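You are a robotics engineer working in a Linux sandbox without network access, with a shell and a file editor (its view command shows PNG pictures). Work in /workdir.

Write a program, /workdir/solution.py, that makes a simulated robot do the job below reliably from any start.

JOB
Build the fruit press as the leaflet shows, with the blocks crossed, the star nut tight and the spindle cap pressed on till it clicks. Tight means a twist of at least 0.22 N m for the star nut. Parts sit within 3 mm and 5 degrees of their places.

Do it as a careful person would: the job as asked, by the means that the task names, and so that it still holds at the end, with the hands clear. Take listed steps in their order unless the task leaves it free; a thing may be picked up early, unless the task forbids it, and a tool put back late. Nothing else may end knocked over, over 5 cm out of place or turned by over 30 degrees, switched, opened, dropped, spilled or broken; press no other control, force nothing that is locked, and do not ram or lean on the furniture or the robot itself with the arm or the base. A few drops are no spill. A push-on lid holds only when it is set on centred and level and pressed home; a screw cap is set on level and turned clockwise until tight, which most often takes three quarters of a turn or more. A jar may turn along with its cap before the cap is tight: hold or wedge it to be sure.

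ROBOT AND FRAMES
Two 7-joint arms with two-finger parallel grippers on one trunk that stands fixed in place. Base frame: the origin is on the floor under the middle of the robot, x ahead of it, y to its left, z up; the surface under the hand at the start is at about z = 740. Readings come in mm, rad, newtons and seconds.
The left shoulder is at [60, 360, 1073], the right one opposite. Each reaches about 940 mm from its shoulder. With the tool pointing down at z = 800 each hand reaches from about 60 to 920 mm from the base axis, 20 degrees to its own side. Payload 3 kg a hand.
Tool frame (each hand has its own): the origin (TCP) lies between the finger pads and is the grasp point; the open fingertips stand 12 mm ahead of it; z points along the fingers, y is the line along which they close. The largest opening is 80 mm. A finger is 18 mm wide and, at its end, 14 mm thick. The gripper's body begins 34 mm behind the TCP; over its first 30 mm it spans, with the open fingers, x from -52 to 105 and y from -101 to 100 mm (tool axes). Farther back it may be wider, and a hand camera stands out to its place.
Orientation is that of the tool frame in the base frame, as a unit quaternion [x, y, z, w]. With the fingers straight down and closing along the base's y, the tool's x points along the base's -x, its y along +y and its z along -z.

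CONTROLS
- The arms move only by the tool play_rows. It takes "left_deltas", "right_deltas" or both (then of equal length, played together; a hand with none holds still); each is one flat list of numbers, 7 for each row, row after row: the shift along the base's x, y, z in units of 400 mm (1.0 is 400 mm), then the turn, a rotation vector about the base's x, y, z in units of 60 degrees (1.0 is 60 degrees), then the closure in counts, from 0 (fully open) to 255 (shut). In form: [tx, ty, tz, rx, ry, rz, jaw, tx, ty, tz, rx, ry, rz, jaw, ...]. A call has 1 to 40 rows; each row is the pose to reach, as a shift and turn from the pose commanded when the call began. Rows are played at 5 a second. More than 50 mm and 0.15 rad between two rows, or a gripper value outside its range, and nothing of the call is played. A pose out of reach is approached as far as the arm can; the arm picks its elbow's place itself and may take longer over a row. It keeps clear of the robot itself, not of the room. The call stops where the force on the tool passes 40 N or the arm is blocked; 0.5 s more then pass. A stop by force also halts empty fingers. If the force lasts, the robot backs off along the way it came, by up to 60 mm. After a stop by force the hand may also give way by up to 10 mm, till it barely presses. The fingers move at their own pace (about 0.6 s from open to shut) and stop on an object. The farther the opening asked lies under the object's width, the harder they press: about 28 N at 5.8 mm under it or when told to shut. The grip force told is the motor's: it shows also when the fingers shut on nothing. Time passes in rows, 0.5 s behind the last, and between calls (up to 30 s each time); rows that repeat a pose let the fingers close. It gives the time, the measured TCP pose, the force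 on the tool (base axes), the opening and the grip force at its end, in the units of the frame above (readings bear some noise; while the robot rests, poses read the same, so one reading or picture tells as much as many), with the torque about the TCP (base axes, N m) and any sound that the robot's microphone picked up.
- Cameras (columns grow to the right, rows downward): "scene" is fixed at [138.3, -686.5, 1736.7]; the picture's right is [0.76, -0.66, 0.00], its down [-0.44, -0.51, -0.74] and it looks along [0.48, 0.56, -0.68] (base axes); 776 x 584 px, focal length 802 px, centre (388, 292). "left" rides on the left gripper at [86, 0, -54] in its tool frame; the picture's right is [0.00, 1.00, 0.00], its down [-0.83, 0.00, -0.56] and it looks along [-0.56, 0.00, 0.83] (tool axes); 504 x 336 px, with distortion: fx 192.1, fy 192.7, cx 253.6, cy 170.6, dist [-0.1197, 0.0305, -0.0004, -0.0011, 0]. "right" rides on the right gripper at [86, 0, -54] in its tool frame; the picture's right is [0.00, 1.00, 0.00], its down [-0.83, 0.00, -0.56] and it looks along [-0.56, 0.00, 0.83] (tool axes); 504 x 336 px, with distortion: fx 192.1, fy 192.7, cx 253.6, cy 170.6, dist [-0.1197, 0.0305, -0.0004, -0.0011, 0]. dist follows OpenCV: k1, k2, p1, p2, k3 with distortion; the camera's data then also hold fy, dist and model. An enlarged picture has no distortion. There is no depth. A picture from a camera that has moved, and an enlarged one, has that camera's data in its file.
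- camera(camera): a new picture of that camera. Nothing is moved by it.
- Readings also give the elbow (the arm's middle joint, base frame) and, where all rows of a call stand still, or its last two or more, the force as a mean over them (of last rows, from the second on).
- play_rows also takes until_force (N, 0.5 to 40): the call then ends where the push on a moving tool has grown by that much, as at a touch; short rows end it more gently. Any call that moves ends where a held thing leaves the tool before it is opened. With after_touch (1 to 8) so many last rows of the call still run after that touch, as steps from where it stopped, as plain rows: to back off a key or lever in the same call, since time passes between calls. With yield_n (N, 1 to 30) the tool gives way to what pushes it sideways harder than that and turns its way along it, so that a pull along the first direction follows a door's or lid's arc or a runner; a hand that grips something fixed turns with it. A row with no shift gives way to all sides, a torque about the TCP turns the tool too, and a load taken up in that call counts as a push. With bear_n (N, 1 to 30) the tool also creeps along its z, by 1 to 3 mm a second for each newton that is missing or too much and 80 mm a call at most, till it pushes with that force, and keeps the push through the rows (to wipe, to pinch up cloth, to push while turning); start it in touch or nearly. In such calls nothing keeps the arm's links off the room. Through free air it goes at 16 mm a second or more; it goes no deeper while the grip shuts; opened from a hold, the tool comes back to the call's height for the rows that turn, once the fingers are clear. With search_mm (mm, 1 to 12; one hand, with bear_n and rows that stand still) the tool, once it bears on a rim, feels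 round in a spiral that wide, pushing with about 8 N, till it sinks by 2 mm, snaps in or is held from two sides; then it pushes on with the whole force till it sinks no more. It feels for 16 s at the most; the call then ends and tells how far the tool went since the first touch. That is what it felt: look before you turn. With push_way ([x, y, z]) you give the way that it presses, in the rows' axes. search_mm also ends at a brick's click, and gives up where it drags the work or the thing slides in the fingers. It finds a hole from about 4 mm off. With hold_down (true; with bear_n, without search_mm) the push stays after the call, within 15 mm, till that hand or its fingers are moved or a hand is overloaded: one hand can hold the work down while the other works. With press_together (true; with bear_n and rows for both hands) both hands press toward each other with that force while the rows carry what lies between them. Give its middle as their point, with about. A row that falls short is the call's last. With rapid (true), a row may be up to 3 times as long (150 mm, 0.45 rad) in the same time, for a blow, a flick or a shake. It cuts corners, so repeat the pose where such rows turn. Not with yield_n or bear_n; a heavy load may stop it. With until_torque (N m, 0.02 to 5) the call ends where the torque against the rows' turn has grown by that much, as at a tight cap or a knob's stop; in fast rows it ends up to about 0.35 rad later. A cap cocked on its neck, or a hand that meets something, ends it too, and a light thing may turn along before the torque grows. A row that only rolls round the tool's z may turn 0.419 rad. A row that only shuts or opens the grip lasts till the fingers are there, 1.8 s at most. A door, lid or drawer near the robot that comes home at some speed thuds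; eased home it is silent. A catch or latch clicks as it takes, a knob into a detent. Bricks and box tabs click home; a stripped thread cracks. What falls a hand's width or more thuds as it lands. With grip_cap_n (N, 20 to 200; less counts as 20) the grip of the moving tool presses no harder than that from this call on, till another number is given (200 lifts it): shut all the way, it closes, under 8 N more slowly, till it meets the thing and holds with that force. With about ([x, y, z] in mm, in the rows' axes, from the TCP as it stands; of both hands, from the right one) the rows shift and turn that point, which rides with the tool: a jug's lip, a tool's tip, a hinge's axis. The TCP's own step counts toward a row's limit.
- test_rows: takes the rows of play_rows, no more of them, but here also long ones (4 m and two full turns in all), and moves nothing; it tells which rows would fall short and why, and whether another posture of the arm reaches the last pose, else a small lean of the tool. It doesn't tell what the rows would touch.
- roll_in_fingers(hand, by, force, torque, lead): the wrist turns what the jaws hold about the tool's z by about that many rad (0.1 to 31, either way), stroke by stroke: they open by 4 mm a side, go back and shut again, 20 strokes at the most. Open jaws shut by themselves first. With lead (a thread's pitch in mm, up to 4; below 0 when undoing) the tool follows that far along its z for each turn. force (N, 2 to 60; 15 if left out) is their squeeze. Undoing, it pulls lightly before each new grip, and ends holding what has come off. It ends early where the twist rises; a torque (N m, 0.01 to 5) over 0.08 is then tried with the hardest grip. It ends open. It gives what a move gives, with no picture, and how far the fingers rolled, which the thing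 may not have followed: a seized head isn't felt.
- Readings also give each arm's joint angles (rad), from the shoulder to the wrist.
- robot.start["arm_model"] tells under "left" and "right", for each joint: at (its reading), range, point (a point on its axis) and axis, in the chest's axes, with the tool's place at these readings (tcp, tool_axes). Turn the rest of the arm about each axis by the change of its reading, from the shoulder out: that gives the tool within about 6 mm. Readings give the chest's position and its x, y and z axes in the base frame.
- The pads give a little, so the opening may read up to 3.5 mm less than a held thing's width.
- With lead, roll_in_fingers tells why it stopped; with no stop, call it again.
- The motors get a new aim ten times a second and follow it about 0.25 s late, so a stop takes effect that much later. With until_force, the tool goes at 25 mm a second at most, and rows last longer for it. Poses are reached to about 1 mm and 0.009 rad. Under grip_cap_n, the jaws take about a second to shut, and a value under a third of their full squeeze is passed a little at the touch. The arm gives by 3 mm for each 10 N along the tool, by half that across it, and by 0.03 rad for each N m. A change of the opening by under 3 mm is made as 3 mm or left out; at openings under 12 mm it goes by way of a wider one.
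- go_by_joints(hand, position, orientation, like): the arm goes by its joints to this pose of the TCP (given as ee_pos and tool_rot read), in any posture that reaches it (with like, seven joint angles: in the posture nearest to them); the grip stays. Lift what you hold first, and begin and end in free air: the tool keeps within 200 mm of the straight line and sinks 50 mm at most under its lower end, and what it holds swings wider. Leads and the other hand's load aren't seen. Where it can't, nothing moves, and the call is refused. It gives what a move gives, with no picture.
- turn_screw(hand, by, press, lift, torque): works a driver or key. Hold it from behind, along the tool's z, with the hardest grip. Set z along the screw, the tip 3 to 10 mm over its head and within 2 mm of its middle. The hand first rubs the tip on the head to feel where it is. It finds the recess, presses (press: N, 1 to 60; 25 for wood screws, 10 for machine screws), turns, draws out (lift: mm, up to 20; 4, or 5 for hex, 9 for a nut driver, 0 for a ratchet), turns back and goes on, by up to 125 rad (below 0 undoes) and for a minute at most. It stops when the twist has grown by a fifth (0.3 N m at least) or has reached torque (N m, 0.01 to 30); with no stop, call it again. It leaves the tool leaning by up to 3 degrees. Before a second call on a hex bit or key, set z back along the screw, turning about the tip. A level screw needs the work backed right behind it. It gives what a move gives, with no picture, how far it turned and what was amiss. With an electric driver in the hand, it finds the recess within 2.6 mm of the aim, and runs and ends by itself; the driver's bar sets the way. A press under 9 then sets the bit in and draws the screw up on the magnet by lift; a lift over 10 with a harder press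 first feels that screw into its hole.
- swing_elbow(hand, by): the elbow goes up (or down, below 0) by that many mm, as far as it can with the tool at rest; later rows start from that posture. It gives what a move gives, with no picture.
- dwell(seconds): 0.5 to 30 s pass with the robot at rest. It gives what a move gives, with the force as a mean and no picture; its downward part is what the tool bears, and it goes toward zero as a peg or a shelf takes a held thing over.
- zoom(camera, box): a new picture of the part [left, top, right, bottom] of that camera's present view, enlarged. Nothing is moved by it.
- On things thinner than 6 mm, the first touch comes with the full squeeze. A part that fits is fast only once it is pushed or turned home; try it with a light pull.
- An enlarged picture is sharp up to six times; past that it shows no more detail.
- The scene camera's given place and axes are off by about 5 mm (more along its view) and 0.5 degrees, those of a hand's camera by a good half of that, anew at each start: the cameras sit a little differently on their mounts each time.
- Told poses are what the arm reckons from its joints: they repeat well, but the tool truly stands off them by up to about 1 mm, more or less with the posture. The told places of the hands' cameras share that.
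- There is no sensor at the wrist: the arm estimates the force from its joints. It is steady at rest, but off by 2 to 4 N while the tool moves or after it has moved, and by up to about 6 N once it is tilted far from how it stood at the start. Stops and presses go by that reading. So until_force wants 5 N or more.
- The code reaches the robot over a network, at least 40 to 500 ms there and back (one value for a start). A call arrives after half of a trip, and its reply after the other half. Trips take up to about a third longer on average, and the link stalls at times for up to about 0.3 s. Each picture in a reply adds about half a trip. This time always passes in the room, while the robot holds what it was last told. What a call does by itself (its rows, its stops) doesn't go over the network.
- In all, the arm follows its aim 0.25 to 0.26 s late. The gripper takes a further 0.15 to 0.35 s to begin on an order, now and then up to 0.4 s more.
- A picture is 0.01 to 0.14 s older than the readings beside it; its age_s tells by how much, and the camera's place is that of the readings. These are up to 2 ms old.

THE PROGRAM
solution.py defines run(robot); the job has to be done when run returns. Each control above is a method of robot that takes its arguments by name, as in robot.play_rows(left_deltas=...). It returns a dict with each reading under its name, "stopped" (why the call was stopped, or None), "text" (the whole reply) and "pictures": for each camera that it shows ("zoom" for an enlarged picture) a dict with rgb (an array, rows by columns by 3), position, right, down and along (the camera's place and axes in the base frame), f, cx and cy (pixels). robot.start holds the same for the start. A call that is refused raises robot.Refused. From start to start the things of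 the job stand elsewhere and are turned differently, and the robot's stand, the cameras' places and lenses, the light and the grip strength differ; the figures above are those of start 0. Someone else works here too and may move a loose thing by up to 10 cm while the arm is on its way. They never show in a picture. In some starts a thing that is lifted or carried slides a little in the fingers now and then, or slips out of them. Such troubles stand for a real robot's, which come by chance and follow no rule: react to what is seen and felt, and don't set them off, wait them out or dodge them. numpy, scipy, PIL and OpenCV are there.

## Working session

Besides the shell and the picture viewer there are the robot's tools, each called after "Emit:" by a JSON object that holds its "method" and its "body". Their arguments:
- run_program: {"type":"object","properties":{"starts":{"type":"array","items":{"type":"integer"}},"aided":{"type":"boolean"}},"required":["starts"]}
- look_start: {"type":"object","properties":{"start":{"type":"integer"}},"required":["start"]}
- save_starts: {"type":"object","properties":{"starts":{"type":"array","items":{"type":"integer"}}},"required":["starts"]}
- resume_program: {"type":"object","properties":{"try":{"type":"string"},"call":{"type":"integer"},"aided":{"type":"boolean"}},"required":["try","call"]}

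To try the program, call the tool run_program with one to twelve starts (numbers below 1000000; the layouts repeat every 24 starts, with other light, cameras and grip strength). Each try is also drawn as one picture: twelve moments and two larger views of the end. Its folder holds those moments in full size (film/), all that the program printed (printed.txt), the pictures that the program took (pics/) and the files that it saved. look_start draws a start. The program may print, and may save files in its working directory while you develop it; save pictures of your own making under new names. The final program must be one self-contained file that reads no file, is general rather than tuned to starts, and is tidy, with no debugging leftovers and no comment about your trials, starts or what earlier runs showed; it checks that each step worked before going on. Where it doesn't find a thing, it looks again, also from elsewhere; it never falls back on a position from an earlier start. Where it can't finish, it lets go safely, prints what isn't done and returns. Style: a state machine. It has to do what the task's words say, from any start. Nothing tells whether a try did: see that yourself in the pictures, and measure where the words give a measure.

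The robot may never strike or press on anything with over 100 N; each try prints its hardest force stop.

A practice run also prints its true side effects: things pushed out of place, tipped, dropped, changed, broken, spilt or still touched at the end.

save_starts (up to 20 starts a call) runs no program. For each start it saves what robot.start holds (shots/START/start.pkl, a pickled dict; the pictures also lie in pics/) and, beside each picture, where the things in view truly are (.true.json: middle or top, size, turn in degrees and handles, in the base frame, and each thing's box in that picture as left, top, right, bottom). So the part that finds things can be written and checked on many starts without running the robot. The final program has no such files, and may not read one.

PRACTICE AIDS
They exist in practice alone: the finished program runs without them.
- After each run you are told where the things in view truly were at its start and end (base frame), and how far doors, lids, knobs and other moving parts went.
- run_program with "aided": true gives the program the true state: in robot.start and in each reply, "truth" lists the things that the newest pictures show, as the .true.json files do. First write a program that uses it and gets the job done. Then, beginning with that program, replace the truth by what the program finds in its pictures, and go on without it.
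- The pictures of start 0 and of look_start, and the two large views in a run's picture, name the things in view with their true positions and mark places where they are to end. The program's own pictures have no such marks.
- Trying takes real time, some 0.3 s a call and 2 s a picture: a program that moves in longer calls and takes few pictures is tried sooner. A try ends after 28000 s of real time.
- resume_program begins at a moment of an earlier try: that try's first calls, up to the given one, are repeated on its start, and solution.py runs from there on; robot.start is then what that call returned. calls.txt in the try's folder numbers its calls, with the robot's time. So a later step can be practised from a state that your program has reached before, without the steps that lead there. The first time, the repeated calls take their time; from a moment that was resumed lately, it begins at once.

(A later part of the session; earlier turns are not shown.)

```bash
cd /workdir; ls; wc -l src/*; cat dev/mk.sh; ls runs | tail -20
```

```text
__pycache__
dev
pics
runs
shots
solution.py
src
start0
   89 src/a_geometry.py
  277 src/b_shapes.py
  223 src/c_vision.py
  159 src/d_arm.py
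  115 src/e_parts.py
  123 src/f_bench.py
  158 src/g_plan.py
  266 src/h_builder.py
 1410 total
#!/bin/bash
# mk.sh [final | config-lines-file]
cd /workdir
if [ "$1" = final ]; then cat src/*.py > solution.py; else
python - "$@" <<'PY'
import sys,glob
s=''.join(open(f).read() for f in sorted(glob.glob('src/*.py')))
cfg='\n'.join(open(a).read() if a.endswith('.py') else ("RESUME=%r"%('/workdir/'+a) if a.endswith('.pkl') else a) for a in sys.argv[1:])
open('solution.py','w').write(s+open('dev/hooks.py').read().replace('#CONFIG',cfg))
PY
fi
python -m py_compile solution.py
009_start2
009_start3
009_start4
009_start5
009_start6
009_start7
009_start8
009_start9
010_start3
011_start3
012_start0
012_start1
012_start3
012_start9
013_start0
014_start0
015_start0
015_start5
016_start0
016_start5
```

```bash
cd /workdir; cat src/a_geometry.py src/b_shapes.py src/c_vision.py
```

```text
"""Builds the fruit press of the leaflet with two arms and their hand cameras.

Lengths are mm, angles rad unless a name says degrees; a pose is a 4 x 4 matrix in the base frame.
"""
from dataclasses import dataclass, field
from enum import Enum, auto

import cv2
import numpy as np
from scipy.optimize import least_squares
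from scipy.spatial.transform import Rotation

PI = np.pi
rad = np.radians
norm = np.linalg.norm
inv = np.linalg.inv


# ---------------------------------------------------------------------------------------------
# Poses

def pose(position=(0, 0, 0), rotvec=(0, 0, 0)):
    result = np.eye(4)
    result[:3, :3] = Rotation.from_rotvec(rotvec).as_matrix()
    result[:3, 3] = position
    return result


def shift(x=0.0, y=0.0, z=0.0):
    return pose((x, y, z))


def upright(position, yaw=0.0):
    return pose(position, (0, 0, yaw))


def hand_pose(position, yaw=0.0, lean=0.0):
    """Fingers down. At yaw 0 the camera is on the robot's side; a lean over 0 raises the camera."""
    return upright(position, yaw) @ pose(rotvec=(0, PI + lean, 0))


def apply(transform, points):
    return np.asarray(points, float) @ transform[:3, :3].T + transform[:3, 3]


def place_of(transform):
    return transform[:3, 3]


def yaw_of(transform):
    """Heading of a pose, taken from its y axis, which stays level when a hand leans."""
    return np.arctan2(-transform[0, 1], transform[1, 1])


def rotvec_of(transform):
    return Rotation.from_matrix(transform[:3, :3]).as_rotvec()


def wrap(angle, period=2 * PI):
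    return (angle + period / 2) % period - period / 2


def apart(a, b):
    """Distance and angle between two poses."""
    return norm(place_of(a) - place_of(b)), norm(rotvec_of(inv(a) @ b))


def unit(vector):
    return vector / norm(vector, axis=-1, keepdims=True)


def turned(corners, angle):
    c, s = np.cos(angle), np.sin(angle)
    return np.asarray(corners, float) @ [[c, s], [-s, c]]


def rectangle(x0, x1, y0, y1):
    return np.array([(x0, y0), (x1, y0), (x1, y1), (x0, y1)], float)


def circle(radius, count, start=0.0, end=2 * PI):
    angles = start + (np.arange(count) + 0.5) / count * (end - start)
    return radius * np.c_[np.cos(angles), np.sin(angles)]


def at_height(corners, z):
    return np.c_[corners, np.full(len(corners), z)]


# ---------------------------------------------------------------------------------------------
# Shapes: each part in its own axes, z up from its foot

class Shape:
    """The edges by which a thing is known in a picture, and the convex pieces that it fills."""

    def __init__(self, gap=3.0, soft=False):
        self.gap = gap
        self.soft = soft        # its edges are so round that only its outline shows clearly
        self.points, self.tangents = np.empty((0, 3)), np.empty((0, 3))
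        self.barrels = []       # radius, foot and top of upright cylinders, known by their outline
        self.pieces = []        # corners, foot and top of prisms
        self.planes = []        # the same as normals and offsets

    def add(self, points, tangents):
        self.points = np.vstack([self.points, points])
        self.tangents = np.vstack([self.tangents, np.broadcast_to(tangents, np.shape(points))])

    def line(self, a, b):
        step = np.subtract(b, a)
        count = max(2, round(norm(step) / self.gap))
        self.add(a + np.outer(np.arange(1, count + 1) / (count + 1), step), unit(step))

    def path(self, corners, z, closed=False):
        corners = at_height(corners, z)
        for a, b in zip(corners, np.roll(corners, -1, axis=0) if closed else corners[1:]):
            self.line(a, b)

    def arc(self, radius, z, start=0.0, end=2 * PI, centre=(0, 0)):
        ways = circle(1.0, max(2, round(radius * (end - start) / self.gap)), start, end)
        self.add(at_height(centre + radius * ways, z), at_height(turned(ways, PI / 2), 0))

    def fill(self, corners, foot, top, bevel=0.0):
        corners = np.asarray(corners, float)
        normals = unit(turned(np.roll(corners, -1, axis=0) - corners, PI / 2))
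        normals *= np.sign((corners[0] - corners.mean(0)) @ normals[0])
        offsets = (normals * corners).sum(1)
        faces = [(at_height(normals, 0), offsets), ([(0, 0, 1), (0, 0, -1)], [top, -foot])]
        if bevel:
            faces += [(at_height(normals, way) / np.sqrt(2), (offsets - bevel + way * z) / np.sqrt(2))
                      for way, z in ((1, top), (-1, foot))]
        self.pieces.append((corners, foot, top))
        self.planes.append(tuple(np.concatenate(half) for half in zip(*faces)))

    def fill_ring(self, inner, outer, foot, top, count=16, start=0.0, end=2 * PI):
        step = (end - start) / count
        for angle in start + step * np.arange(count):
            a, b = turned((1, 0), angle), turned((1, 0), angle + step)
            near = inner / np.cos(step / 2)
            self.fill([near * a, outer * a, outer * b, near * b], foot, top)

    def prism(self, corners, foot, top):
        for z in (foot, top):
            self.path(corners, z, closed=True)
        for corner in corners:
            self.line((*corner, foot), (*corner, top))
        self.fill(corners, foot, top)

    def tube(self, inner, outer, foot, top):
        for z in (foot, top):
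            self.arc(outer, z)
        self.arc(inner, top)
        self.barrels.append((outer, foot, top))
        self.fill_ring(inner, outer, foot, top)

    def edges(self, eye):
        """Points and tangents of all edges, with the outlines that an eye at this place sees."""
        points, tangents = [self.points], [self.tangents]
        for radius, foot, top in self.barrels:
            heights = np.linspace(foot, top, round((top - foot) / self.gap) + 3)[1:-1]
            if norm(eye[:2]) > 1.5 * radius:
                for sense in (-1, 1):
                    spot = turned(radius * unit(eye[:2]), sense * np.arccos(radius / norm(eye[:2])))
                    points.append(np.c_[np.tile(spot, (len(heights), 1)), heights])
                    tangents.append(np.tile((0.0, 0.0, 1.0), (len(heights), 1)))
        return np.vstack(points), np.vstack(tangents)

    def hides(self, points, eye, margin=-0.25):
        """Which points lie behind or inside this shape, grown by the margin."""
        hidden = np.zeros(len(points), bool)
        for normals, offsets in self.planes:
            room, rate = offsets + margin - points @ normals.T, (eye - points) @ normals.T
            share = room / np.where(abs(rate) < 1e-9, 1e-9, rate)
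            enter = np.where(rate < 0, share, 0.0).max(1)
            hidden |= np.maximum(enter, 0.0) < np.minimum(np.where(rate >= 0, share, 1.0).min(1), 1.0)
        return hidden

    def skin(self, gap=6.0):
        """Points all over the pieces."""
        points = []
        for corners, foot, top in self.pieces:
            rim = np.vstack([np.linspace(a, b, int(norm(b - a) / gap) + 1, endpoint=False)
                             for a, b in zip(corners, np.roll(corners, -1, axis=0))])
            points += [at_height(rim, z) for z in np.linspace(foot, top, int((top - foot) / gap) + 2)]
        return np.vstack(points)

    @property
    def bounds(self):
        """The eight corners of the box round the shape."""
        corners = np.vstack([at_height(corners, z) for corners, *heights in self.pieces for z in heights])
        return np.array(np.meshgrid(*np.c_[corners.min(0), corners.max(0)])).reshape(3, -1).T


FLOOR, RING_TOP, SPINDLE_TOP = 59.5, 113.5, 186.3
LOWER_RING_TOP, SLOT_RADIUS, PAN_RADIUS, FOOT_RADIUS = 69.3, 56.67, 80.75, 85.0
FEET = np.array([turned((FOOT_RADIUS, 0), rad(angle)) for angle in (90, 210, 330)])
SPOUT = np.array([(0, -reach, 55) for reach in (90, 95, 100, 105)])


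def frame_shape():
    """The frame; its spout points along -y."""
    shape, slant = Shape(gap=4.0), np.tan(PI / 10)
    inner, near, far, outer, half = 49.83, 52.17, 61.16, 63.45, 14.6
    for angle in np.arange(10) * PI / 5:
        def side(radius):
            return turned([(radius, -radius * slant), (radius, radius * slant)], angle)
        slot = turned(rectangle(near, far, -half, half), angle)
        shape.path(slot, RING_TOP, closed=True)
        shape.path(side(inner), RING_TOP)
        shape.path(side(outer), RING_TOP)
        for foot, top in ((RING_TOP - 10, RING_TOP), (FLOOR, LOWER_RING_TOP)):
            shape.fill([*side(inner), *side(near)[::-1]], foot, top)
            shape.fill([*side(far), *side(outer)[::-1]], foot, top)
            shape.fill([slot[3], slot[2], *turned(slot[[1, 0]], PI / 5)], foot, top)
    for angle in -PI / 2 + np.arange(5) * 2 * PI / 5:
        shape.fill(turned(rectangle(62, 67.9, -3.9, 3.9), angle), FLOOR, RING_TOP)
    shape.arc(PAN_RADIUS, 75)
    shape.fill(circle(PAN_RADIUS, 20), 50, FLOOR)
    shape.fill(rectangle(-6, 6, -110, -75), 40, 60)
    for foot in FEET:
        shape.fill(foot + circle(11, 8), 0, 20)
    shape.fill(circle(6.9, 12), FLOOR, SPINDLE_TOP - 1.5)
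    shape.barrels.append((7.05, SPINDLE_TOP - 40, SPINDLE_TOP - 3))
    shape.gap = 2.0
    shape.arc(5.5, SPINDLE_TOP)
    return shape


def drain_shape():
    shape = Shape(gap=4.0)
    shape.arc(48, 4)
    shape.fill(circle(48, 24), 0, 4)
    shape.gap = 1.5
    shape.arc(12.9, 19)
    shape.arc(7.7, 19)
    shape.barrels.append((12.9, 4, 19))
    shape.fill_ring(7.7, 12.9, 4, 19)
    return shape


def half_plate_shape():
    """The origin is the middle of the notch; the post stands along +y."""
    shape, outer, notch, thick = Shape(), 47.9, 14.4, 11.9
    for z in (0, thick):
        shape.arc(outer, z, 0.04, PI - 0.04)
        shape.arc(notch, z, 0.12, PI - 0.12)
        for sense in (-1, 1):
            shape.path([(sense * notch, 1.5), (sense * outer, 1.5)], z)
    shape.fill_ring(notch, outer, 0, thick, 12, 0.04, PI - 0.04)
    shape.prism(rectangle(-10.9, 10.9, 16.2, 44.4), thick, 46)
    return shape


def stave_shape():
    shape = Shape(gap=1.0, soft=True)
    quarter = np.array([(14.05, 2.55), (12.55, 4.05)])
    corners = np.vstack([quarter, quarter[::-1] * (-1, 1), -quarter, quarter[::-1] * (1, -1)])
    for z in (0, 80):
        shape.path(rectangle(-12.5, 12.5, -2.5, 2.5), z, closed=True)
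    for z in (1.5, 78.5):
        shape.path(corners, z, closed=True)
    shape.gap = 3.0
    for corner in corners:
        shape.line((*corner, 1.5), (*corner, 78.5))
    shape.fill(corners, 0, 80, bevel=1.5)
    return shape


def block_shape():
    shape = Shape()
    shape.prism(rectangle(-43, 43, -15, 15), 0, 18)
    shape.gap = 1.5
    shape.arc(7.8, 18)
    return shape


def washer_shape():
    shape = Shape(gap=1.5)
    shape.tube(7.8, 16.1, 0, 10)
    return shape


def nut_shape():
    shape, half, reach, bend = Shape(gap=2.0), 6.2, 28.9, 4.5
    shape.tube(7.5, 14.1, 0, 18)
    for angle in np.arange(4) * PI / 2:
        for z in (3, 17):
            shape.path(turned([(reach, bend - half), (reach, half - bend)], angle), z)
            for sense in (-1, 1):
                shape.path(turned([(14, sense * half), (reach - bend, sense * half)], angle), z)
                start = angle + min(0, sense * PI / 2)
                shape.arc(bend, z, start, start + PI / 2, turned((reach - bend, sense * (half - bend)), angle))
        arm = [(10, half), (reach - bend / 2, half), (reach, half - bend / 2)]
        shape.fill(turned([*arm, *(np.array(arm[::-1]) * (1, -1))], angle), 3, 17)
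    return shape


def cap_shape():
    shape = Shape(gap=1.5)
    for z in (0, 14):
        shape.arc(11.1, z)
    shape.barrels.append((11.1, 0, 14))
    shape.fill(circle(11.1, 16), 0, 14)
    shape.fill(circle(6, 8), 14, 17)
    return shape


RACK_SLOTS = [shift(row, 50.0 * place) for row in (-37.5, 37.5) for place in range(-2, 3)]


def rack_shape(loaded=False):
    """The board and its two bars; the origin is under the middle of the ten staves."""
    shape = Shape(gap=8.0)
    board = rectangle(-204, 79, -129, 129)
    shape.path(board, 0, closed=True)
    shape.pieces.append((board, -10, 0))
    for row in (-37.5, 37.5):
        bar = rectangle(row - 23, row + 23, -126, 126)
        shape.path(bar, 20, closed=True)
        shape.fill(bar, 0, 20)
    shape.gap = 4.0
    for slot in RACK_SLOTS if loaded else ():
        shape.prism(rectangle(-14, 14, -4, 4) + place_of(slot)[:2], 20, 80)
    return shape


def palm_shape():
    """The gripper's body from the side: its x and y are the tool's x and z."""
    shape = Shape()
    flank = np.array([(17, -34), (20, -48), (25, -85), (27, -108)])
    shape.fill([*flank, *(flank[::-1] * (-1, 1))], -101, 101)
    shape.fill(rectangle(-52, -20, -83, -46), -17, 17)
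    return shape


def bracket_shape():
    """The hand camera on its bracket and the wrist, in the palm's axes."""
    shape = Shape()
    shape.fill([(75, -62), (96, -50), (110, -70), (90, -84)], -22, 22)
    shape.fill([(25, -93), (82, -70), (88, -84), (25, -108)], -15, 15)
    shape.fill(rectangle(-45, 45, -260, -110), -40, 40)
    return shape


def finger_shape():
    """A finger: its x leads away from the pad's face, its y is the tool's z."""
    shape = Shape()
    shape.fill([(0, 12), (14.5, 12), (26.5, -23), (26.5, -34), (0, -34)], -9.3, 9.3)
    return shape


FRAME, RACK, LOADED_RACK = frame_shape(), rack_shape(), rack_shape(loaded=True)
PALM, BRACKET, FINGER = palm_shape(), bracket_shape(), finger_shape()
PALM_IN_TOOL = pose(rotvec=(PI / 2, 0, 0))
BODY_SKIN = apply(PALM_IN_TOOL, np.vstack([PALM.skin(), BRACKET.skin(10.0)]))
FINGER_SKIN = FINGER.skin(4.0)


def fingers_at(width):
    finger = shift(y=width / 2) @ pose(rotvec=np.full(3, 2 * PI / 3 / np.sqrt(3)))
    return finger, upright((0, 0, 0), PI) @ finger


def hand_skin(width):
    return np.vstack([BODY_SKIN, *(apply(finger, FINGER_SKIN) for finger in fingers_at(width))])


# ---------------------------------------------------------------------------------------------
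# Vision

CAMERA_IN_TOOL = pose((86.2, 0, -53.9), (0, -rad(34.21), 0)) @ upright((0, 0, 0), PI / 2)


def edge_field(image, blur):
    """Edge directions as complex numbers of doubled angle, near 1 in size on any clear edge."""
    if blur > 1:
        image = cv2.GaussianBlur(image, (0, 0), 0.5 * blur)
    dx, dy = (cv2.Sobel(image, cv2.CV_32F, *order) * max(blur, 1) / 8 for order in ((1, 0), (0, 1)))
    xx, yy, xy = (dx * dx).sum(2), (dy * dy).sum(2), (dx * dy).sum(2)
    scale = cv2.dilate(xx + yy, np.ones((2 * round(blur) + 3,) * 2)) + 4 * np.median(xx + yy) + 4 * max(blur, 1) ** 2
    return cv2.GaussianBlur(np.dstack([(yy - xx) / scale, -2 * xy / scale]), (0, 0), min(blur, 0.3 + 0.7 * blur))


def doubled(tangents):
    angles = 2 * np.arctan2(tangents[..., 1], tangents[..., 0])
    return np.stack([np.cos(angles), np.sin(angles)], axis=-1)


def sample(image, pixels, border=cv2.BORDER_CONSTANT, method=cv2.INTER_LINEAR):
    pixels = np.asarray(pixels, np.float32)
    return cv2.remap(image, pixels[..., 0], pixels[..., 1], method, borderMode=border)


def span(reach, step):
    return np.arange(-round(reach / step), round(reach / step) + 1) * step


def lattice(x=(0,), y=(0,), z=(0,), rx=(0,), ry=(0,), rz=(0,)):
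    """All combinations of these shifts and turns."""
    return np.array(np.meshgrid(x, y, z, rx, ry, rz), float).reshape(6, -1).T


@dataclass
class Sighting:
    pose: np.ndarray
    score: float        # share of the edges in sight that the picture shows


class View:
    """An undistorted picture from a hand camera."""

    def __init__(self, picture, mount, width):
        told = np.eye(4)
        told[:3] = np.stack([picture[key] for key in ("right", "down", "along", "position")], axis=1)
        self.told = pose(place_of(told), rotvec_of(told))
        self.picture, self.width = picture, width
        self.tool = self.told @ inv(CAMERA_IN_TOOL)
        self.camera = self.told @ mount
        self.focal, self.centre = picture["f"], np.array([picture["cx"], picture["cy"]]) - 0.5
        self.image = cv2.GaussianBlur(np.asarray(picture["rgb"], np.float32), (0, 0), 0.6)
        self.fields = {}
        self.grain = float(np.median(norm(np.diff(self.image, axis=1), axis=2)))
        self.screens = [(PALM, self.tool @ PALM_IN_TOOL), *((FINGER, self.tool @ at) for at in fingers_at(width))]

    def pixels(self, points):
        seen = apply(inv(self.camera), points)
        return seen[..., :2] / np.maximum(seen[..., 2:], 1.0) * self.focal + self.centre

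    def holds(self, pixels, margin=3):
        return ((pixels > margin) & (pixels < np.array(self.image.shape[1::-1]) - 1 - margin)).all(-1)

    def scale_at(self, point):
        """Pixels to a mm."""
        return self.focal / max(apply(inv(self.camera), point)[2], 1.0)

    def sees(self, points, screens=(), margin=0.5):
        seen = self.holds(self.pixels(points))
        for shape, where in (*self.screens, *screens):
            back = inv(where)
            seen[seen] = ~shape.hides(apply(back, points[seen]), apply(back, place_of(self.camera)), margin)
        return seen

    def colours(self, points):
        return sample(self.image, self.pixels(points)[None], cv2.BORDER_REPLICATE)[0]

    def edges_of(self, shape, where, screens):
        """The edge points in sight and their tangents, in the shape's axes."""
        eye = apply(inv(where), place_of(self.camera))
        points, tangents = shape.edges(eye)
        seen = ~shape.hides(points, eye) & self.sees(apply(where, points), screens)
        if shape.soft:
            seen &= ~shape.hides(points, 2 * points - eye)
        return points[seen], tangents[seen]

    def ways(self, points, tangents, where):
        return unit(self.pixels(apply(where, points + 0.1 * tangents)) - self.pixels(apply(where, points)))

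    def sweep(self, shape, guess, axes, steps, screens=(), blur=1.0, count=1):
        """Of the guess moved by each step, given in those axes, the distinct poses that lie best on edges."""
        points, tangents = self.edges_of(shape, guess, screens)
        if len(points) < 8:
            return [guess]
        few = np.linspace(0, len(points) - 1, min(len(points), 300)).astype(int)
        points, tangents = points[few], tangents[few]
        directions, scores = self.directions(blur), np.zeros(len(steps))
        for turn in np.unique(steps[:, 3:], axis=0):
            chosen = (steps[:, 3:] == turn).all(1)
            swung = axes @ pose(rotvec=turn) @ inv(axes) @ guess
            found = sample(directions, self.pixels(apply(swung, points) + (steps[chosen, :3] @ axes[:3, :3].T)[:, None]))
            scores[chosen] = (found * doubled(self.ways(points, tangents, swung))).sum(2).mean(1)
        poses, outlines = [], []
        for step in steps[np.argsort(-scores)[:60 * count - 59]]:
            where = axes @ pose(step[:3], step[3:]) @ inv(axes) @ guess
            outline = self.pixels(apply(where, points))
            if len(poses) < count and all(norm(outline - other, axis=1).max() > 5 * blur for other in outlines):
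                poses.append(where)
                outlines.append(outline)
        return poses

    def directions(self, blur):
        if blur not in self.fields:
            self.fields[blur] = edge_field(self.image, blur)
        return self.fields[blur]

    def nearest_edges(self, pixels, ways, reach):
        """For each pixel, how far across its way an edge lies, and how strong that is."""
        across = turned(ways, PI / 2)
        steps = np.arange(-reach - 1, reach + 1.01, 0.5)
        profile = np.mean([sample(self.image, pixels[:, None] + steps[:, None] * across[:, None] + along * ways[:, None],
                                  cv2.BORDER_REPLICATE, cv2.INTER_CUBIC) for along in (-1.5, 0, 1.5)], axis=0)
        slope = norm(profile[:, 2:] - profile[:, :-2], axis=2)
        before, here, after, steps = slope[:, :-2], slope[:, 1:-1], slope[:, 2:], steps[2:-2]
        merit = np.minimum(here, 25) * np.exp(-(steps / reach) ** 2) * ((here >= before) & (here > after))
        best = np.arange(len(pixels)), merit.argmax(1)
        bend = np.minimum(before[best] - 2 * here[best] + after[best], -1e-6)
        offsets = steps[best[1]] + 0.25 * np.clip((before[best] - after[best]) / bend, -1, 1)
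        return offsets, here[best] * (merit[best] > 0) * (here[best] > 1.5 + 1.5 * self.grain)

    def fit(self, shape, start, axes, spread, screens=(), reaches=(3, 2, 2)):
        """The pose near the start whose edges lie on the picture's; spread says how freely it may move."""
        points, tangents = self.edges_of(shape, start, screens)
        if len(points) < 8:
            return Sighting(start, 0.0)
        change, where = np.zeros(6), start
        for reach in reaches:
            ways = self.ways(points, tangents, where)
            across, pixels = turned(ways, PI / 2), self.pixels(apply(where, points))
            offsets, strength = self.nearest_edges(pixels, ways, reach)

            def misses(amounts):
                moved = axes @ pose(amounts[:3], amounts[3:]) @ inv(axes) @ start
                return ((self.pixels(apply(moved, points)) - pixels) * across).sum(1) - offsets

            slopes = np.stack([(misses(change + 1e-4 * way) - misses(change)) / 1e-4 for way in np.eye(6)], axis=1)
            for _ in range(4):
                miss = misses(change)
                weights = np.minimum(strength / 15, 1) / (1 + (miss / (0.25 * reach)) ** 2) / 0.7 ** 2
                change -= np.linalg.solve(slopes.T @ (slopes * weights[:, None]) + np.diag(np.power(spread, -2.0)),
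                                          slopes.T @ (weights * miss) + change / np.square(spread))
            where = axes @ pose(change[:3], change[3:]) @ inv(axes) @ start
        along = (sample(self.directions(1.0), self.pixels(apply(where, points))[None])[0] * doubled(ways)).sum(1)
        return Sighting(where, float(np.mean((abs(misses(change)) < 1.2) & (strength > 0) & (along > 0.05))))

    def locate(self, shape, guess, reach, rise=0.0, twist=0.0, screens=(), count=1):
        """Finds a thing that stands level within reach of the guess, sideways, in height and in yaw."""
        pixel = 1 / self.scale_at(apply(guess, shape.points.mean(0)))
        axes = shift(*place_of(guess))
        if reach <= 1.5 * pixel:
            return self.fit(shape, guess, axes, (3, 3, max(rise, 1e-3), 1e-5, 1e-5, max(twist, 1e-5)), screens)
        step, size = max(reach / 10, pixel), norm(shape.points[:, :2], axis=1).max()
        steps = lattice(span(reach, step), span(reach, step), span(rise, 2.5 * step), rz=span(twist, 1.5 * step / size))
        nearer = (2.5 * step if step > 1.5 * pixel else 0.0, min(rise, 6 * step), min(twist, 3 * step / size))
        return max((self.locate(shape, where, *nearer, screens)
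                    for where in self.sweep(shape, guess, axes, steps, screens, max(1.0, 0.5 * step / pixel), count)),
                   key=lambda sighting: sighting.score)


class Plan:
    """A raster over the work area: rows along x, columns along y."""

    def __init__(self, low, high, cell):
        self.low, self.cell = np.array(low, float), cell
        self.x, self.y = np.meshgrid(np.arange(low[0], high[0], cell), np.arange(low[1], high[1], cell), indexing="ij")

    def points(self, z):
        return np.dstack([self.x, self.y, np.full(self.x.shape, z)])

    def cells(self, points):
        index = np.round((np.asarray(points)[..., :2] - self.low) / self.cell).astype(int)
        index = np.clip(index, 0, np.subtract(self.x.shape, 1))
        return index[..., 0], index[..., 1]


def sketch_of(shape):
    """The level edges that show from above, by height."""
    eye = np.array([0, 0, 1e4])
    raised = shape.points[:, 2] > shape.bounds[:, 2].min() + 3.5
    shown = raised & (abs(shape.tangents[:, 2]) < 0.1) & ~shape.hides(shape.points, eye)
    return {z: (shape.points[shown & level, :2], shape.tangents[shown & level, :2])
            for z in np.unique(shape.points[shown, 2]) for level in [shape.points[:, 2] == z]}


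def proposals(view, sketch, period, support, count):
    """The likeliest poses of a thing that stands about at the support's height, in a view from above."""
    x, y = place_of(view.camera)[:2]
    plan = Plan((x - 220, y - 360), (x + 330, y + 360), 1.4)
    size = tuple(cv2.getOptimalDFTSize(n) for n in plan.x.shape)
    spectra = {}
    for z in sketch:
        pixels = view.pixels(plan.points(support + z))
        found = edge_field(sample(view.image, pixels, cv2.BORDER_REPLICATE), 0.8) * view.holds(pixels)[..., None]
        spectra[z] = cv2.dft(np.pad(found, [(0, size[0] - found.shape[0]), (0, size[1] - found.shape[1]), (0, 0)]))
    radius = max(norm(points, axis=1).max() for points, _ in sketch.values())
    best, yaws = np.full(size, -1.0), np.zeros(size)
    for yaw in np.linspace(0, period, int(period * radius / 3.5) + 1, endpoint=False):
        product = 0
        for z, (points, tangents) in sketch.items():
            stencil = np.zeros((*size, 2), np.float32)
            index = np.round(turned(points, yaw) / plan.cell).astype(int) % size
            np.add.at(stencil, (index[:, 0], index[:, 1]), doubled(turned(tangents, yaw)[:, ::-1]))
            product = product + cv2.mulSpectrums(spectra[z], cv2.dft(stencil), 0, conjB=True)
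        score = cv2.idft(product, flags=cv2.DFT_SCALE)[..., 0] / sum(len(points) for points, _ in sketch.values())
        yaws[score > best] = yaw
        best = np.maximum(best, score)
    best = best[:plan.x.shape[0], :plan.x.shape[1]]
    peaks = np.argwhere((best == cv2.dilate(best, np.ones((13, 13)))) & (best > 0.1))
    peaks = peaks[np.argsort(-best[tuple(peaks.T)])[:count]]
    return [upright((plan.x[i, j], plan.y[i, j], support), yaws[i, j]) for i, j in peaks]
```

```bash
cd /workdir; cat src/d_arm.py src/e_parts.py src/f_bench.py
```

```text
# ---------------------------------------------------------------------------------------------
# Arms

class Trouble(Exception):
    """A step didn't go as planned."""


WRIST_BACK, WRIST_ASIDE, MAX_STRETCH = 206.0, 88.0, 712.0
ROLL_RANGE = (-3.7, 2.05)       # of the last joint, as far as the elbow stays up
FULL_OPENING = 80.0


class Arm:
    """One arm with its gripper and camera."""

    def __init__(self, robot, side):
        self.robot, self.side = robot, side
        self.shoulder = np.add(robot.start["chest position"], robot.start["arm_model"][side]["point"][0])
        self.sense = 1.0 if side == "left" else -1.0
        self.lens = robot.start["pictures"][side]
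        self.mount = np.eye(4)          # the true camera in the told one
        self.calibrated = False
        self.offset = np.zeros(3)       # the camera's account of the TCP less the reading
        self.opening = FULL_OPENING
        self.read(robot.start)

    def read(self, reply):
        self.reply = reply
        self.told = pose(reply[self.side + "_ee_pos"], Rotation.from_quat(reply[self.side + "_tool_rot"]).as_rotvec())
        self.width = reply[self.side + "_grip_width"]
        self.force = np.array(reply[self.side + "_contact_force"])
        self.torque = np.array(reply[self.side + "_ft_torque"])

    @property
    def tool(self):
        return shift(*self.offset) @ self.told

    @property
    def rest(self):
        return hand_pose((430, self.sense * 460, 1060), -self.sense * PI / 2)

    def bearing(self, point):
        return np.arctan2(point[1] - self.shoulder[1], point[0] - self.shoulder[0])

    def posture(self, tool):
        """Shoulder-to-wrist distance and last joint's angle for a pose, with the forearm unrolled."""
        axis, ray = tool[:3, 2], place_of(tool) - self.shoulder
        aside = unit(ray - (ray @ axis) * axis)
        stretch = norm(ray - WRIST_BACK * axis - WRIST_ASIDE * aside)
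        roll = self.sense * np.arctan2(-aside @ tool[:3, 1], -aside @ tool[:3, 0])
        middle = sum(ROLL_RANGE) / 2
        return stretch, middle + wrap(roll - middle)

    def strain(self, tool):
        """0 for an easy pose, more near the arm's limits and infinite beyond them."""
        stretch, roll = self.posture(tool)
        spare = min(roll - ROLL_RANGE[0], ROLL_RANGE[1] - roll)
        if stretch > MAX_STRETCH or spare < 0:
            return np.inf
        return max(0.0, 1 - (MAX_STRETCH - stretch) / 40) + max(0.0, 1 - spare / 0.4)

    def drawn_in(self, tool):
        """The pose, drawn level toward the shoulder as far as it takes to reach it."""
        for _ in range(3):
            excess = max(0.0, self.posture(tool)[0] - MAX_STRETCH - 3)
            tool = shift(*excess * unit((self.shoulder - place_of(tool))[:2])) @ tool
        return tool

    def vantage(self, target, yaw, lean, distance, aside=0.0):
        """A pose whose camera has the target that far ahead, and that far toward the picture's top."""
        tool = hand_pose((0, 0, 0), yaw, lean)
        return self.drawn_in(shift(*target - apply(tool @ CAMERA_IN_TOOL, (0, -aside, distance))) @ tool)

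    def heading(self, tool):
        """The pose's yaw, unwound as the last joint has to be to get there."""
        rough = self.bearing(place_of(tool)) + self.sense * self.posture(tool)[1]
        return rough + wrap(yaw_of(tool) - rough)

    def between(self, start, goal, pace=40.0, turn_pace=0.13):
        """Evenly spaced poses up to the goal, turning the way that the last joint allows."""
        yaws = self.heading(start), self.heading(goal)
        first, last = (pose(rotvec=(0, 0, -yaw)) @ end for yaw, end in zip(yaws, (start, goal)))
        tip = rotvec_of(last @ inv(first))
        distance = norm(place_of(goal) - place_of(start))
        count = int(max(distance / pace, np.hypot(yaws[1] - yaws[0], norm(tip)) / turn_pace)) + 1
        steps = []
        for share in np.arange(1, count + 1) / count:
            step = pose(rotvec=(0, 0, yaws[0] + share * (yaws[1] - yaws[0]))) @ pose(rotvec=share * tip) @ first
            step[:3, 3] = place_of(start) + share * (place_of(goal) - place_of(start))
            steps.append(self.drawn_in(step))
        return steps

    def play(self, steps, **options):
        """Plays poses as rows. Returns why the arm stopped early, or None."""
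        closure, start = 255 * (1 - self.opening / FULL_OPENING), self.tool
        while steps:
            count = 1
            while count < min(len(steps), 40) and apart(start, steps[count])[1] < 2.9:
                count += 1
            batch, steps = steps[:count], steps[count:]
            rows = [float(value) for step in batch for value in
                    (*(place_of(step) - place_of(start)) / 400, *rotvec_of(step @ inv(start)) / (PI / 3), closure)]
            self.read(self.robot.play_rows(**{self.side + "_deltas": rows}, **options))
            start = batch[-1]
            distance, angle = apart(self.tool, start)
            if self.reply["stopped"] or distance > 15 or angle > 0.1:
                return self.reply["stopped"] or "it fell short"
        return None

    def move(self, *goals, pace=40.0, **options):
        steps = []
        for start, goal in zip((self.tool, *goals), goals):
            steps += self.between(start, goal, pace)
            steps.append(steps[-1])
        return self.play(steps, **options)

    def go(self, *goals, **options):
        """A move through free air, which nothing may stop."""
        stopped = self.move(*goals, **options)
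        if stopped:
            raise Trouble(f"the {self.side} arm stopped on its way: {stopped}")

    def settle(self, goal, within):
        for _ in range(3):
            if norm(place_of(self.tool - goal) * (1, 1, 0.5)) < within:
                break
            self.go(goal, pace=10.0)

    def raise_elbow(self):
        """Swings the elbow back up if it has drifted round the line from shoulder to wrist."""
        line = unit(apply(self.tool, (0, 0, -WRIST_BACK)) - self.shoulder)
        elbow = self.reply[self.side + "_elbow"] - self.shoulder
        aside = elbow - (elbow @ line) * line
        sag = norm(aside) * norm(line[:2]) - aside[2]
        if sag > 30:
            self.read(self.robot.swing_elbow(hand=self.side, by=float(sag)))

    def set_opening(self, opening, **options):
        self.opening = float(np.clip(opening, 0, FULL_OPENING))
        self.play([self.tool] * 3, **options)

    def look(self, points, least=28.0):
        """An enlarged picture that holds the given points."""
        height, width = self.lens["rgb"].shape[:2]
        seen = apply(inv(self.tool @ CAMERA_IN_TOOL @ self.mount), points)
        flat = seen[:, :2] / np.maximum(seen[:, 2:], 1.0)
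        square = np.minimum((flat ** 2).sum(1, keepdims=True), 3.0)
        k1, k2 = self.lens["dist"][:2]
        pixels = flat * (1 + k1 * square + k2 * square ** 2) * self.lens["f"] + (self.lens["cx"], self.lens["cy"])
        low, high = np.clip([pixels.min(0), pixels.max(0)], 0, (width, height))
        half = np.array([width / height, 1.0])
        half = half * np.clip(((high - low) / 2 / half).max(), least, height / 2 - 0.01)
        middle = np.clip((low + high) / 2, half, (width, height) - half)
        box = [float(value) for value in (*(middle - half), *(middle + half))]
        view = View(self.robot.zoom(camera=self.side, box=box)["pictures"]["zoom"], self.mount, self.width)
        self.offset = place_of(view.tool) - place_of(self.told)
        return view


# ---------------------------------------------------------------------------------------------
# The parts and the leaflet's steps

@dataclass(eq=False)
class Grip:
    tool: np.ndarray        # the TCP in the part's axes
    width: float            # of the part between the pads
    slack: float            # how much wider the jaws stand open round it
    cost: float = 0.0
    builds: bool = True     # False for a grip that only serves to set the part aside

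    def __post_init__(self):
        self.skin = apply(self.tool, hand_skin(min(self.width + self.slack, FULL_OPENING)))


@dataclass(eq=False)
class Kind:
    name: str
    shape: Shape
    period: float           # the turn after which it looks the same; 0 if it is round
    least: float            # the score that a sighting needs
    grips: list = field(default_factory=list)
    spots: np.ndarray = None        # where its colour shows
    tint: callable = None           # tells from the colours there whether it can be this kind

    def __post_init__(self):
        self.sketch, self.skin = sketch_of(self.shape), self.shape.skin()

    def twins(self, where):
        """All poses that stand for the same place."""
        return [where @ upright((0, 0, 0), turn) for turn in np.arange(0, 2 * PI - 1e-6, self.period or rad(15))]


def redness(colours):
    red, green, blue = np.moveaxis(colours, -1, 0)
    return (red - green - 1.2 * abs(green - blue)) / (red + green + blue + 30)


def is_red(colours):
    return np.median(redness(colours)) > 0.07


def is_warm(colours):
    red, green, blue = np.median(colours, axis=0)
    return red > 1.15 * blue and red > 0.9 * green and green > 0.9 * blue


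def is_dotted(colours):
    return colours.mean(1).std() > 0.06 * colours.mean() and np.median(redness(colours)) < 0.05


def is_black(colours):
    colour = np.median(colours, axis=0)
    return colour.max() < 85 and np.ptp(colour) < 8 + 0.3 * colour.max()


def low_grips(width, slack, yaw=0.0, ahead=0.0, cost=0.0, builds=True):
    """Grips whose fingertips reach down almost to the part's foot, at several leans."""
    return [Grip(upright((0, 0, 0), yaw) @ hand_pose((ahead, 0, 2 + 12 * np.cos(lean) + 9 * abs(np.sin(lean))), 0, lean),
                 width, slack, cost + extra, builds and lean >= 0)
            for lean, extra in zip(rad([-25, 0, 15, 28, 40]), (0.6, 0.3, 0.0, 0.1, 0.3))]


FRAME_KIND = Kind("frame", FRAME, PI / 5, 0.6,
                  [Grip(hand_pose((0, 0, 165), 0, rad(lean)), 14.1, 30) for lean in (0, 15, 28)])
RACK_KIND = Kind("rack", RACK, 2 * PI, 0.45)
FULL_RACK = Kind("rack", LOADED_RACK, 2 * PI, 0.5, [], at_height(rectangle(-170, -100, -80, 80), 0), is_warm)
DRAIN = Kind("drain plate", drain_shape(), 0, 0.55, [Grip(hand_pose((3, 0, 20.5), 0, rad(38)), 25.4, 10)],
             at_height(np.vstack([circle(radius, 20) for radius in (20, 27, 34, 41)]), 4), is_dotted)
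HALF_PLATE = Kind("half plate", half_plate_shape(), 2 * PI, 0.7,
                  [Grip(hand_pose((0, 23.5, 47), PI / 2, rad(15)), 21.8, 5),
                   *(Grip(hand_pose((0, 30, 42), yaw, rad(lean)), width, 12, builds=False) for lean in (0, 20, 35)
                     for yaw, width in ((0, 28.2), (PI / 2, 21.8), (PI, 28.2), (-PI / 2, 21.8)))],
                  at_height([(30, 8), (-30, 8), (25, 25), (-25, 25)], 11.8), is_warm)
STAVE = Kind("stave", stave_shape(), PI, 0.5, [Grip(hand_pose((3, 0, 77), 0, rad(38)), 8, 8)])
BLOCK = Kind("block", block_shape(), PI, 0.72,
             [Grip(hand_pose((12, 0, 20), 0, rad(25)), 30, 7),
              *(Grip(hand_pose((0, 0, 17), 0, rad(lean)), 30, 12, builds=False) for lean in (0, 35))],
             at_height([(x, y) for x in (-35, -20, 20, 35) for y in (-7, 7)], 18), is_warm)
WASHER = Kind("washer", washer_shape(), 0, 0.76, low_grips(32.2, 12), at_height(circle(12, 12), 10), is_warm)
NUT = Kind("star nut", nut_shape(), PI / 2, 0.66,
           low_grips(57.8, 10) + low_grips(45.9, 10, PI / 4, ahead=19, cost=0.5, builds=False)[2:]
           + low_grips(12.4, 10, ahead=27, cost=1.0, builds=False),
           at_height(np.vstack([circle(radius, 4, -PI / 4, 7 * PI / 4) for radius in (11, 17, 23)]), 17), is_red)
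CAP = Kind("spindle cap", cap_shape(), 0, 0.72, low_grips(22.2, 12), at_height(circle(6, 8), 15), is_black)


@dataclass(eq=False)
class Step:
    number: int             # in the leaflet; steps of one number may be taken in any order
    kind: Kind
    seat: np.ndarray        # the part's pose in the frame's axes
    entry: float            # height of the part's foot where the frame begins to guide it
    slide: float = 0.0      # the last bit of the way, which the fingers can't follow


STEPS = [
    Step(2, DRAIN, shift(z=FLOOR), SPINDLE_TOP, slide=31.0),
    *(Step(3, HALF_PLATE, upright((0, 0, FLOOR + 4), yaw), RING_TOP) for yaw in (0, PI)),
    *(Step(4, STAVE, upright((0, 0, FLOOR), angle) @ upright((SLOT_RADIUS, 0, 0), PI / 2), RING_TOP)
      for angle in np.arange(10) * PI / 5),
    Step(5, BLOCK, upright((0, 0, 109.5), PI / 2), SPINDLE_TOP),
    Step(6, BLOCK, shift(z=127.5), SPINDLE_TOP),
    Step(7, WASHER, shift(z=145.5), SPINDLE_TOP),
    Step(8, NUT, shift(z=155.5), SPINDLE_TOP),
    Step(9, CAP, shift(z=175.0), SPINDLE_TOP),
]


@dataclass(eq=False)
class Thing:
    kind: Kind
    pose: np.ndarray


# ---------------------------------------------------------------------------------------------
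# The bench: what stands where

TABLE, BOARD = 740.0, 750.0
FINE, COARSE = Plan((360, -720), (1060, 760), 1.0), Plan((480, -600), (1000, 640), 2.0)


def disc(radius):
    return cv2.getStructuringElement(cv2.MORPH_ELLIPSE, (2 * round(radius) + 1,) * 2)


class Relief:
    """How high the given things reach over each spot of the table."""

    MARGINS = (0, 1, 3, 6, 12)

    def __init__(self, things):
        heights = np.full(FINE.x.shape, TABLE, np.float32)
        pieces = [apply(thing.pose, np.vstack([at_height(corners, z) for z in levels]))
                  for thing in things for corners, *levels in thing.kind.shape.pieces]
        for corners in sorted(pieces, key=lambda corners: corners[:, 2].max()):
            outline = np.round(16 * (corners[:, :2] - FINE.low) / FINE.cell)[:, ::-1].astype(np.int32)
            cv2.fillConvexPoly(heights, cv2.convexHull(outline), float(corners[:, 2].max()), shift=4)
        self.grown = {margin: cv2.dilate(heights, disc(margin)) for margin in self.MARGINS}

    def height(self, points, margin=0):
        return self.grown[margin][FINE.cells(points)]

    def overlap(self, points, margin):
        """How far the points have to rise to clear everything that is within the margin sideways."""
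        return float((self.height(points, margin) - points[:, 2]).max())

    def crowding(self, points):
        """0 for points that have room, more for tight ones and infinite for those that touch."""
        for margin, cost in ((12, 0.0), (6, 0.3), (3, 0.8), (1, 2.0), (0, 4.0)):
            if self.overlap(points, margin) < 0:
                return cost
        return np.inf


class Bench:
    """The frame, the rack, the loose parts and the ones built in."""

    def __init__(self):
        self.frame = self.rack = None
        self.loose = []
        self.built = {}                                 # step: pose in the frame's axes
        self.room = np.zeros(COARSE.x.shape)            # how far bare surface extends round each spot

    @property
    def front(self):
        """How near to the robot the table is known to come."""
        return apply(self.rack.pose, RACK.bounds)[:, 0].min() - 10

    def press(self):
        return [self.frame, *(Thing(step.kind, self.frame.pose @ seat) for step, seat in self.built.items())]

    def things(self, without=None):
        fixed = (self.press() if self.frame and self.frame is not without else []) + ([self.rack] if self.rack else [])
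        return fixed + [thing for thing in self.loose if thing is not without]

    def relief(self, without=None):
        return Relief(self.things(without))

    def screens(self, point, without=None, within=220.0):
        return [(thing.kind.shape, thing.pose) for thing in self.things(without)
                if norm((place_of(thing.pose) - point)[:2]) < within]

    def lacking(self, kind):
        needed = sum(step.kind is kind and step not in self.built for step in STEPS)
        return needed - sum(thing.kind is kind for thing in self.loose)

    def note_room(self, view):
        """Marks the surface that this view from above shows without any edge."""
        points = COARSE.points(TABLE + 4)
        flat = np.log(sample(view.image, view.pixels(points), cv2.BORDER_REPLICATE) + 25)
        slope = np.hypot(*(norm(cv2.Sobel(flat, cv2.CV_32F, *order), axis=2) for order in ((1, 0), (0, 1)))) / 8
        bare = (slope < 0.13) & view.sees(points.reshape(-1, 3), margin=4).reshape(slope.shape)
        room = COARSE.cell * cv2.distanceTransform(np.pad(bare, 1).astype(np.uint8), cv2.DIST_L2, 5)[1:-1, 1:-1]
        self.room = np.maximum(self.room, room)

    def sightings(self, kind, views, count):
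        """Where things of this kind seem to stand, the likeliest first."""
        relief, found = self.relief(), []
        for view in views:
            for guess in proposals(view, kind.sketch, kind.period, TABLE + 5, count):
                support = BOARD if kind is FULL_RACK else max(relief.height(place_of(guess)), TABLE + 2)
                screens = self.screens(place_of(guess))
                if support > BOARD + 3 or view.sees(apply(guess, kind.shape.points), screens).mean() < 0.6:
                    continue
                sighting = view.locate(kind.shape, guess, 4, 8, 0.08 if kind.period else 0, screens)
                if kind.tint is None or kind.tint(view.colours(apply(sighting.pose, kind.spots))):
                    eye, spot = place_of(view.camera), place_of(sighting.pose)
                    sighting.pose[:3, 3] = eye + (spot - eye) * (support - eye[2]) / (spot[2] - eye[2])
                    found.append(sighting)
        return sorted((sighting for sighting in found if sighting.score >= kind.least), key=lambda s: -s.score)

    def is_vacant(self, thing):
        points = apply(thing.pose, 0.85 * thing.kind.skin)
        return np.mean(self.relief().height(points) > place_of(thing.pose)[2] + 11) < 0.1

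    def find_frame(self, views):
        for sighting in self.sightings(FRAME_KIND, views, 2)[:1]:
            def spout_redness(where):
                spout = apply(where, SPOUT)
                seen = [redness(view.colours(spout))[view.sees(spout, [(FRAME, where)], -8)] for view in views]
                return np.concatenate([*seen, [0.0]]).mean()
            self.frame = Thing(FRAME_KIND, max(FRAME_KIND.twins(sighting.pose), key=spout_redness))

    def find_rack(self, views):
        """Finds the rack with its staves still in it."""
        for sighting in self.sightings(FULL_RACK, views, 2)[:1]:
            self.rack = Thing(RACK_KIND, sighting.pose)
            self.loose += [Thing(STAVE, self.rack.pose @ slot) for slot in RACK_SLOTS]

    def find_parts(self, views):
        for kind in (DRAIN, HALF_PLATE, BLOCK, NUT, WASHER, CAP):
            for sighting in self.sightings(kind, views, 6) if self.lacking(kind) else ():
                thing = Thing(kind, sighting.pose)
                if self.lacking(kind) and self.is_vacant(thing):
                    self.loose.append(thing)
```

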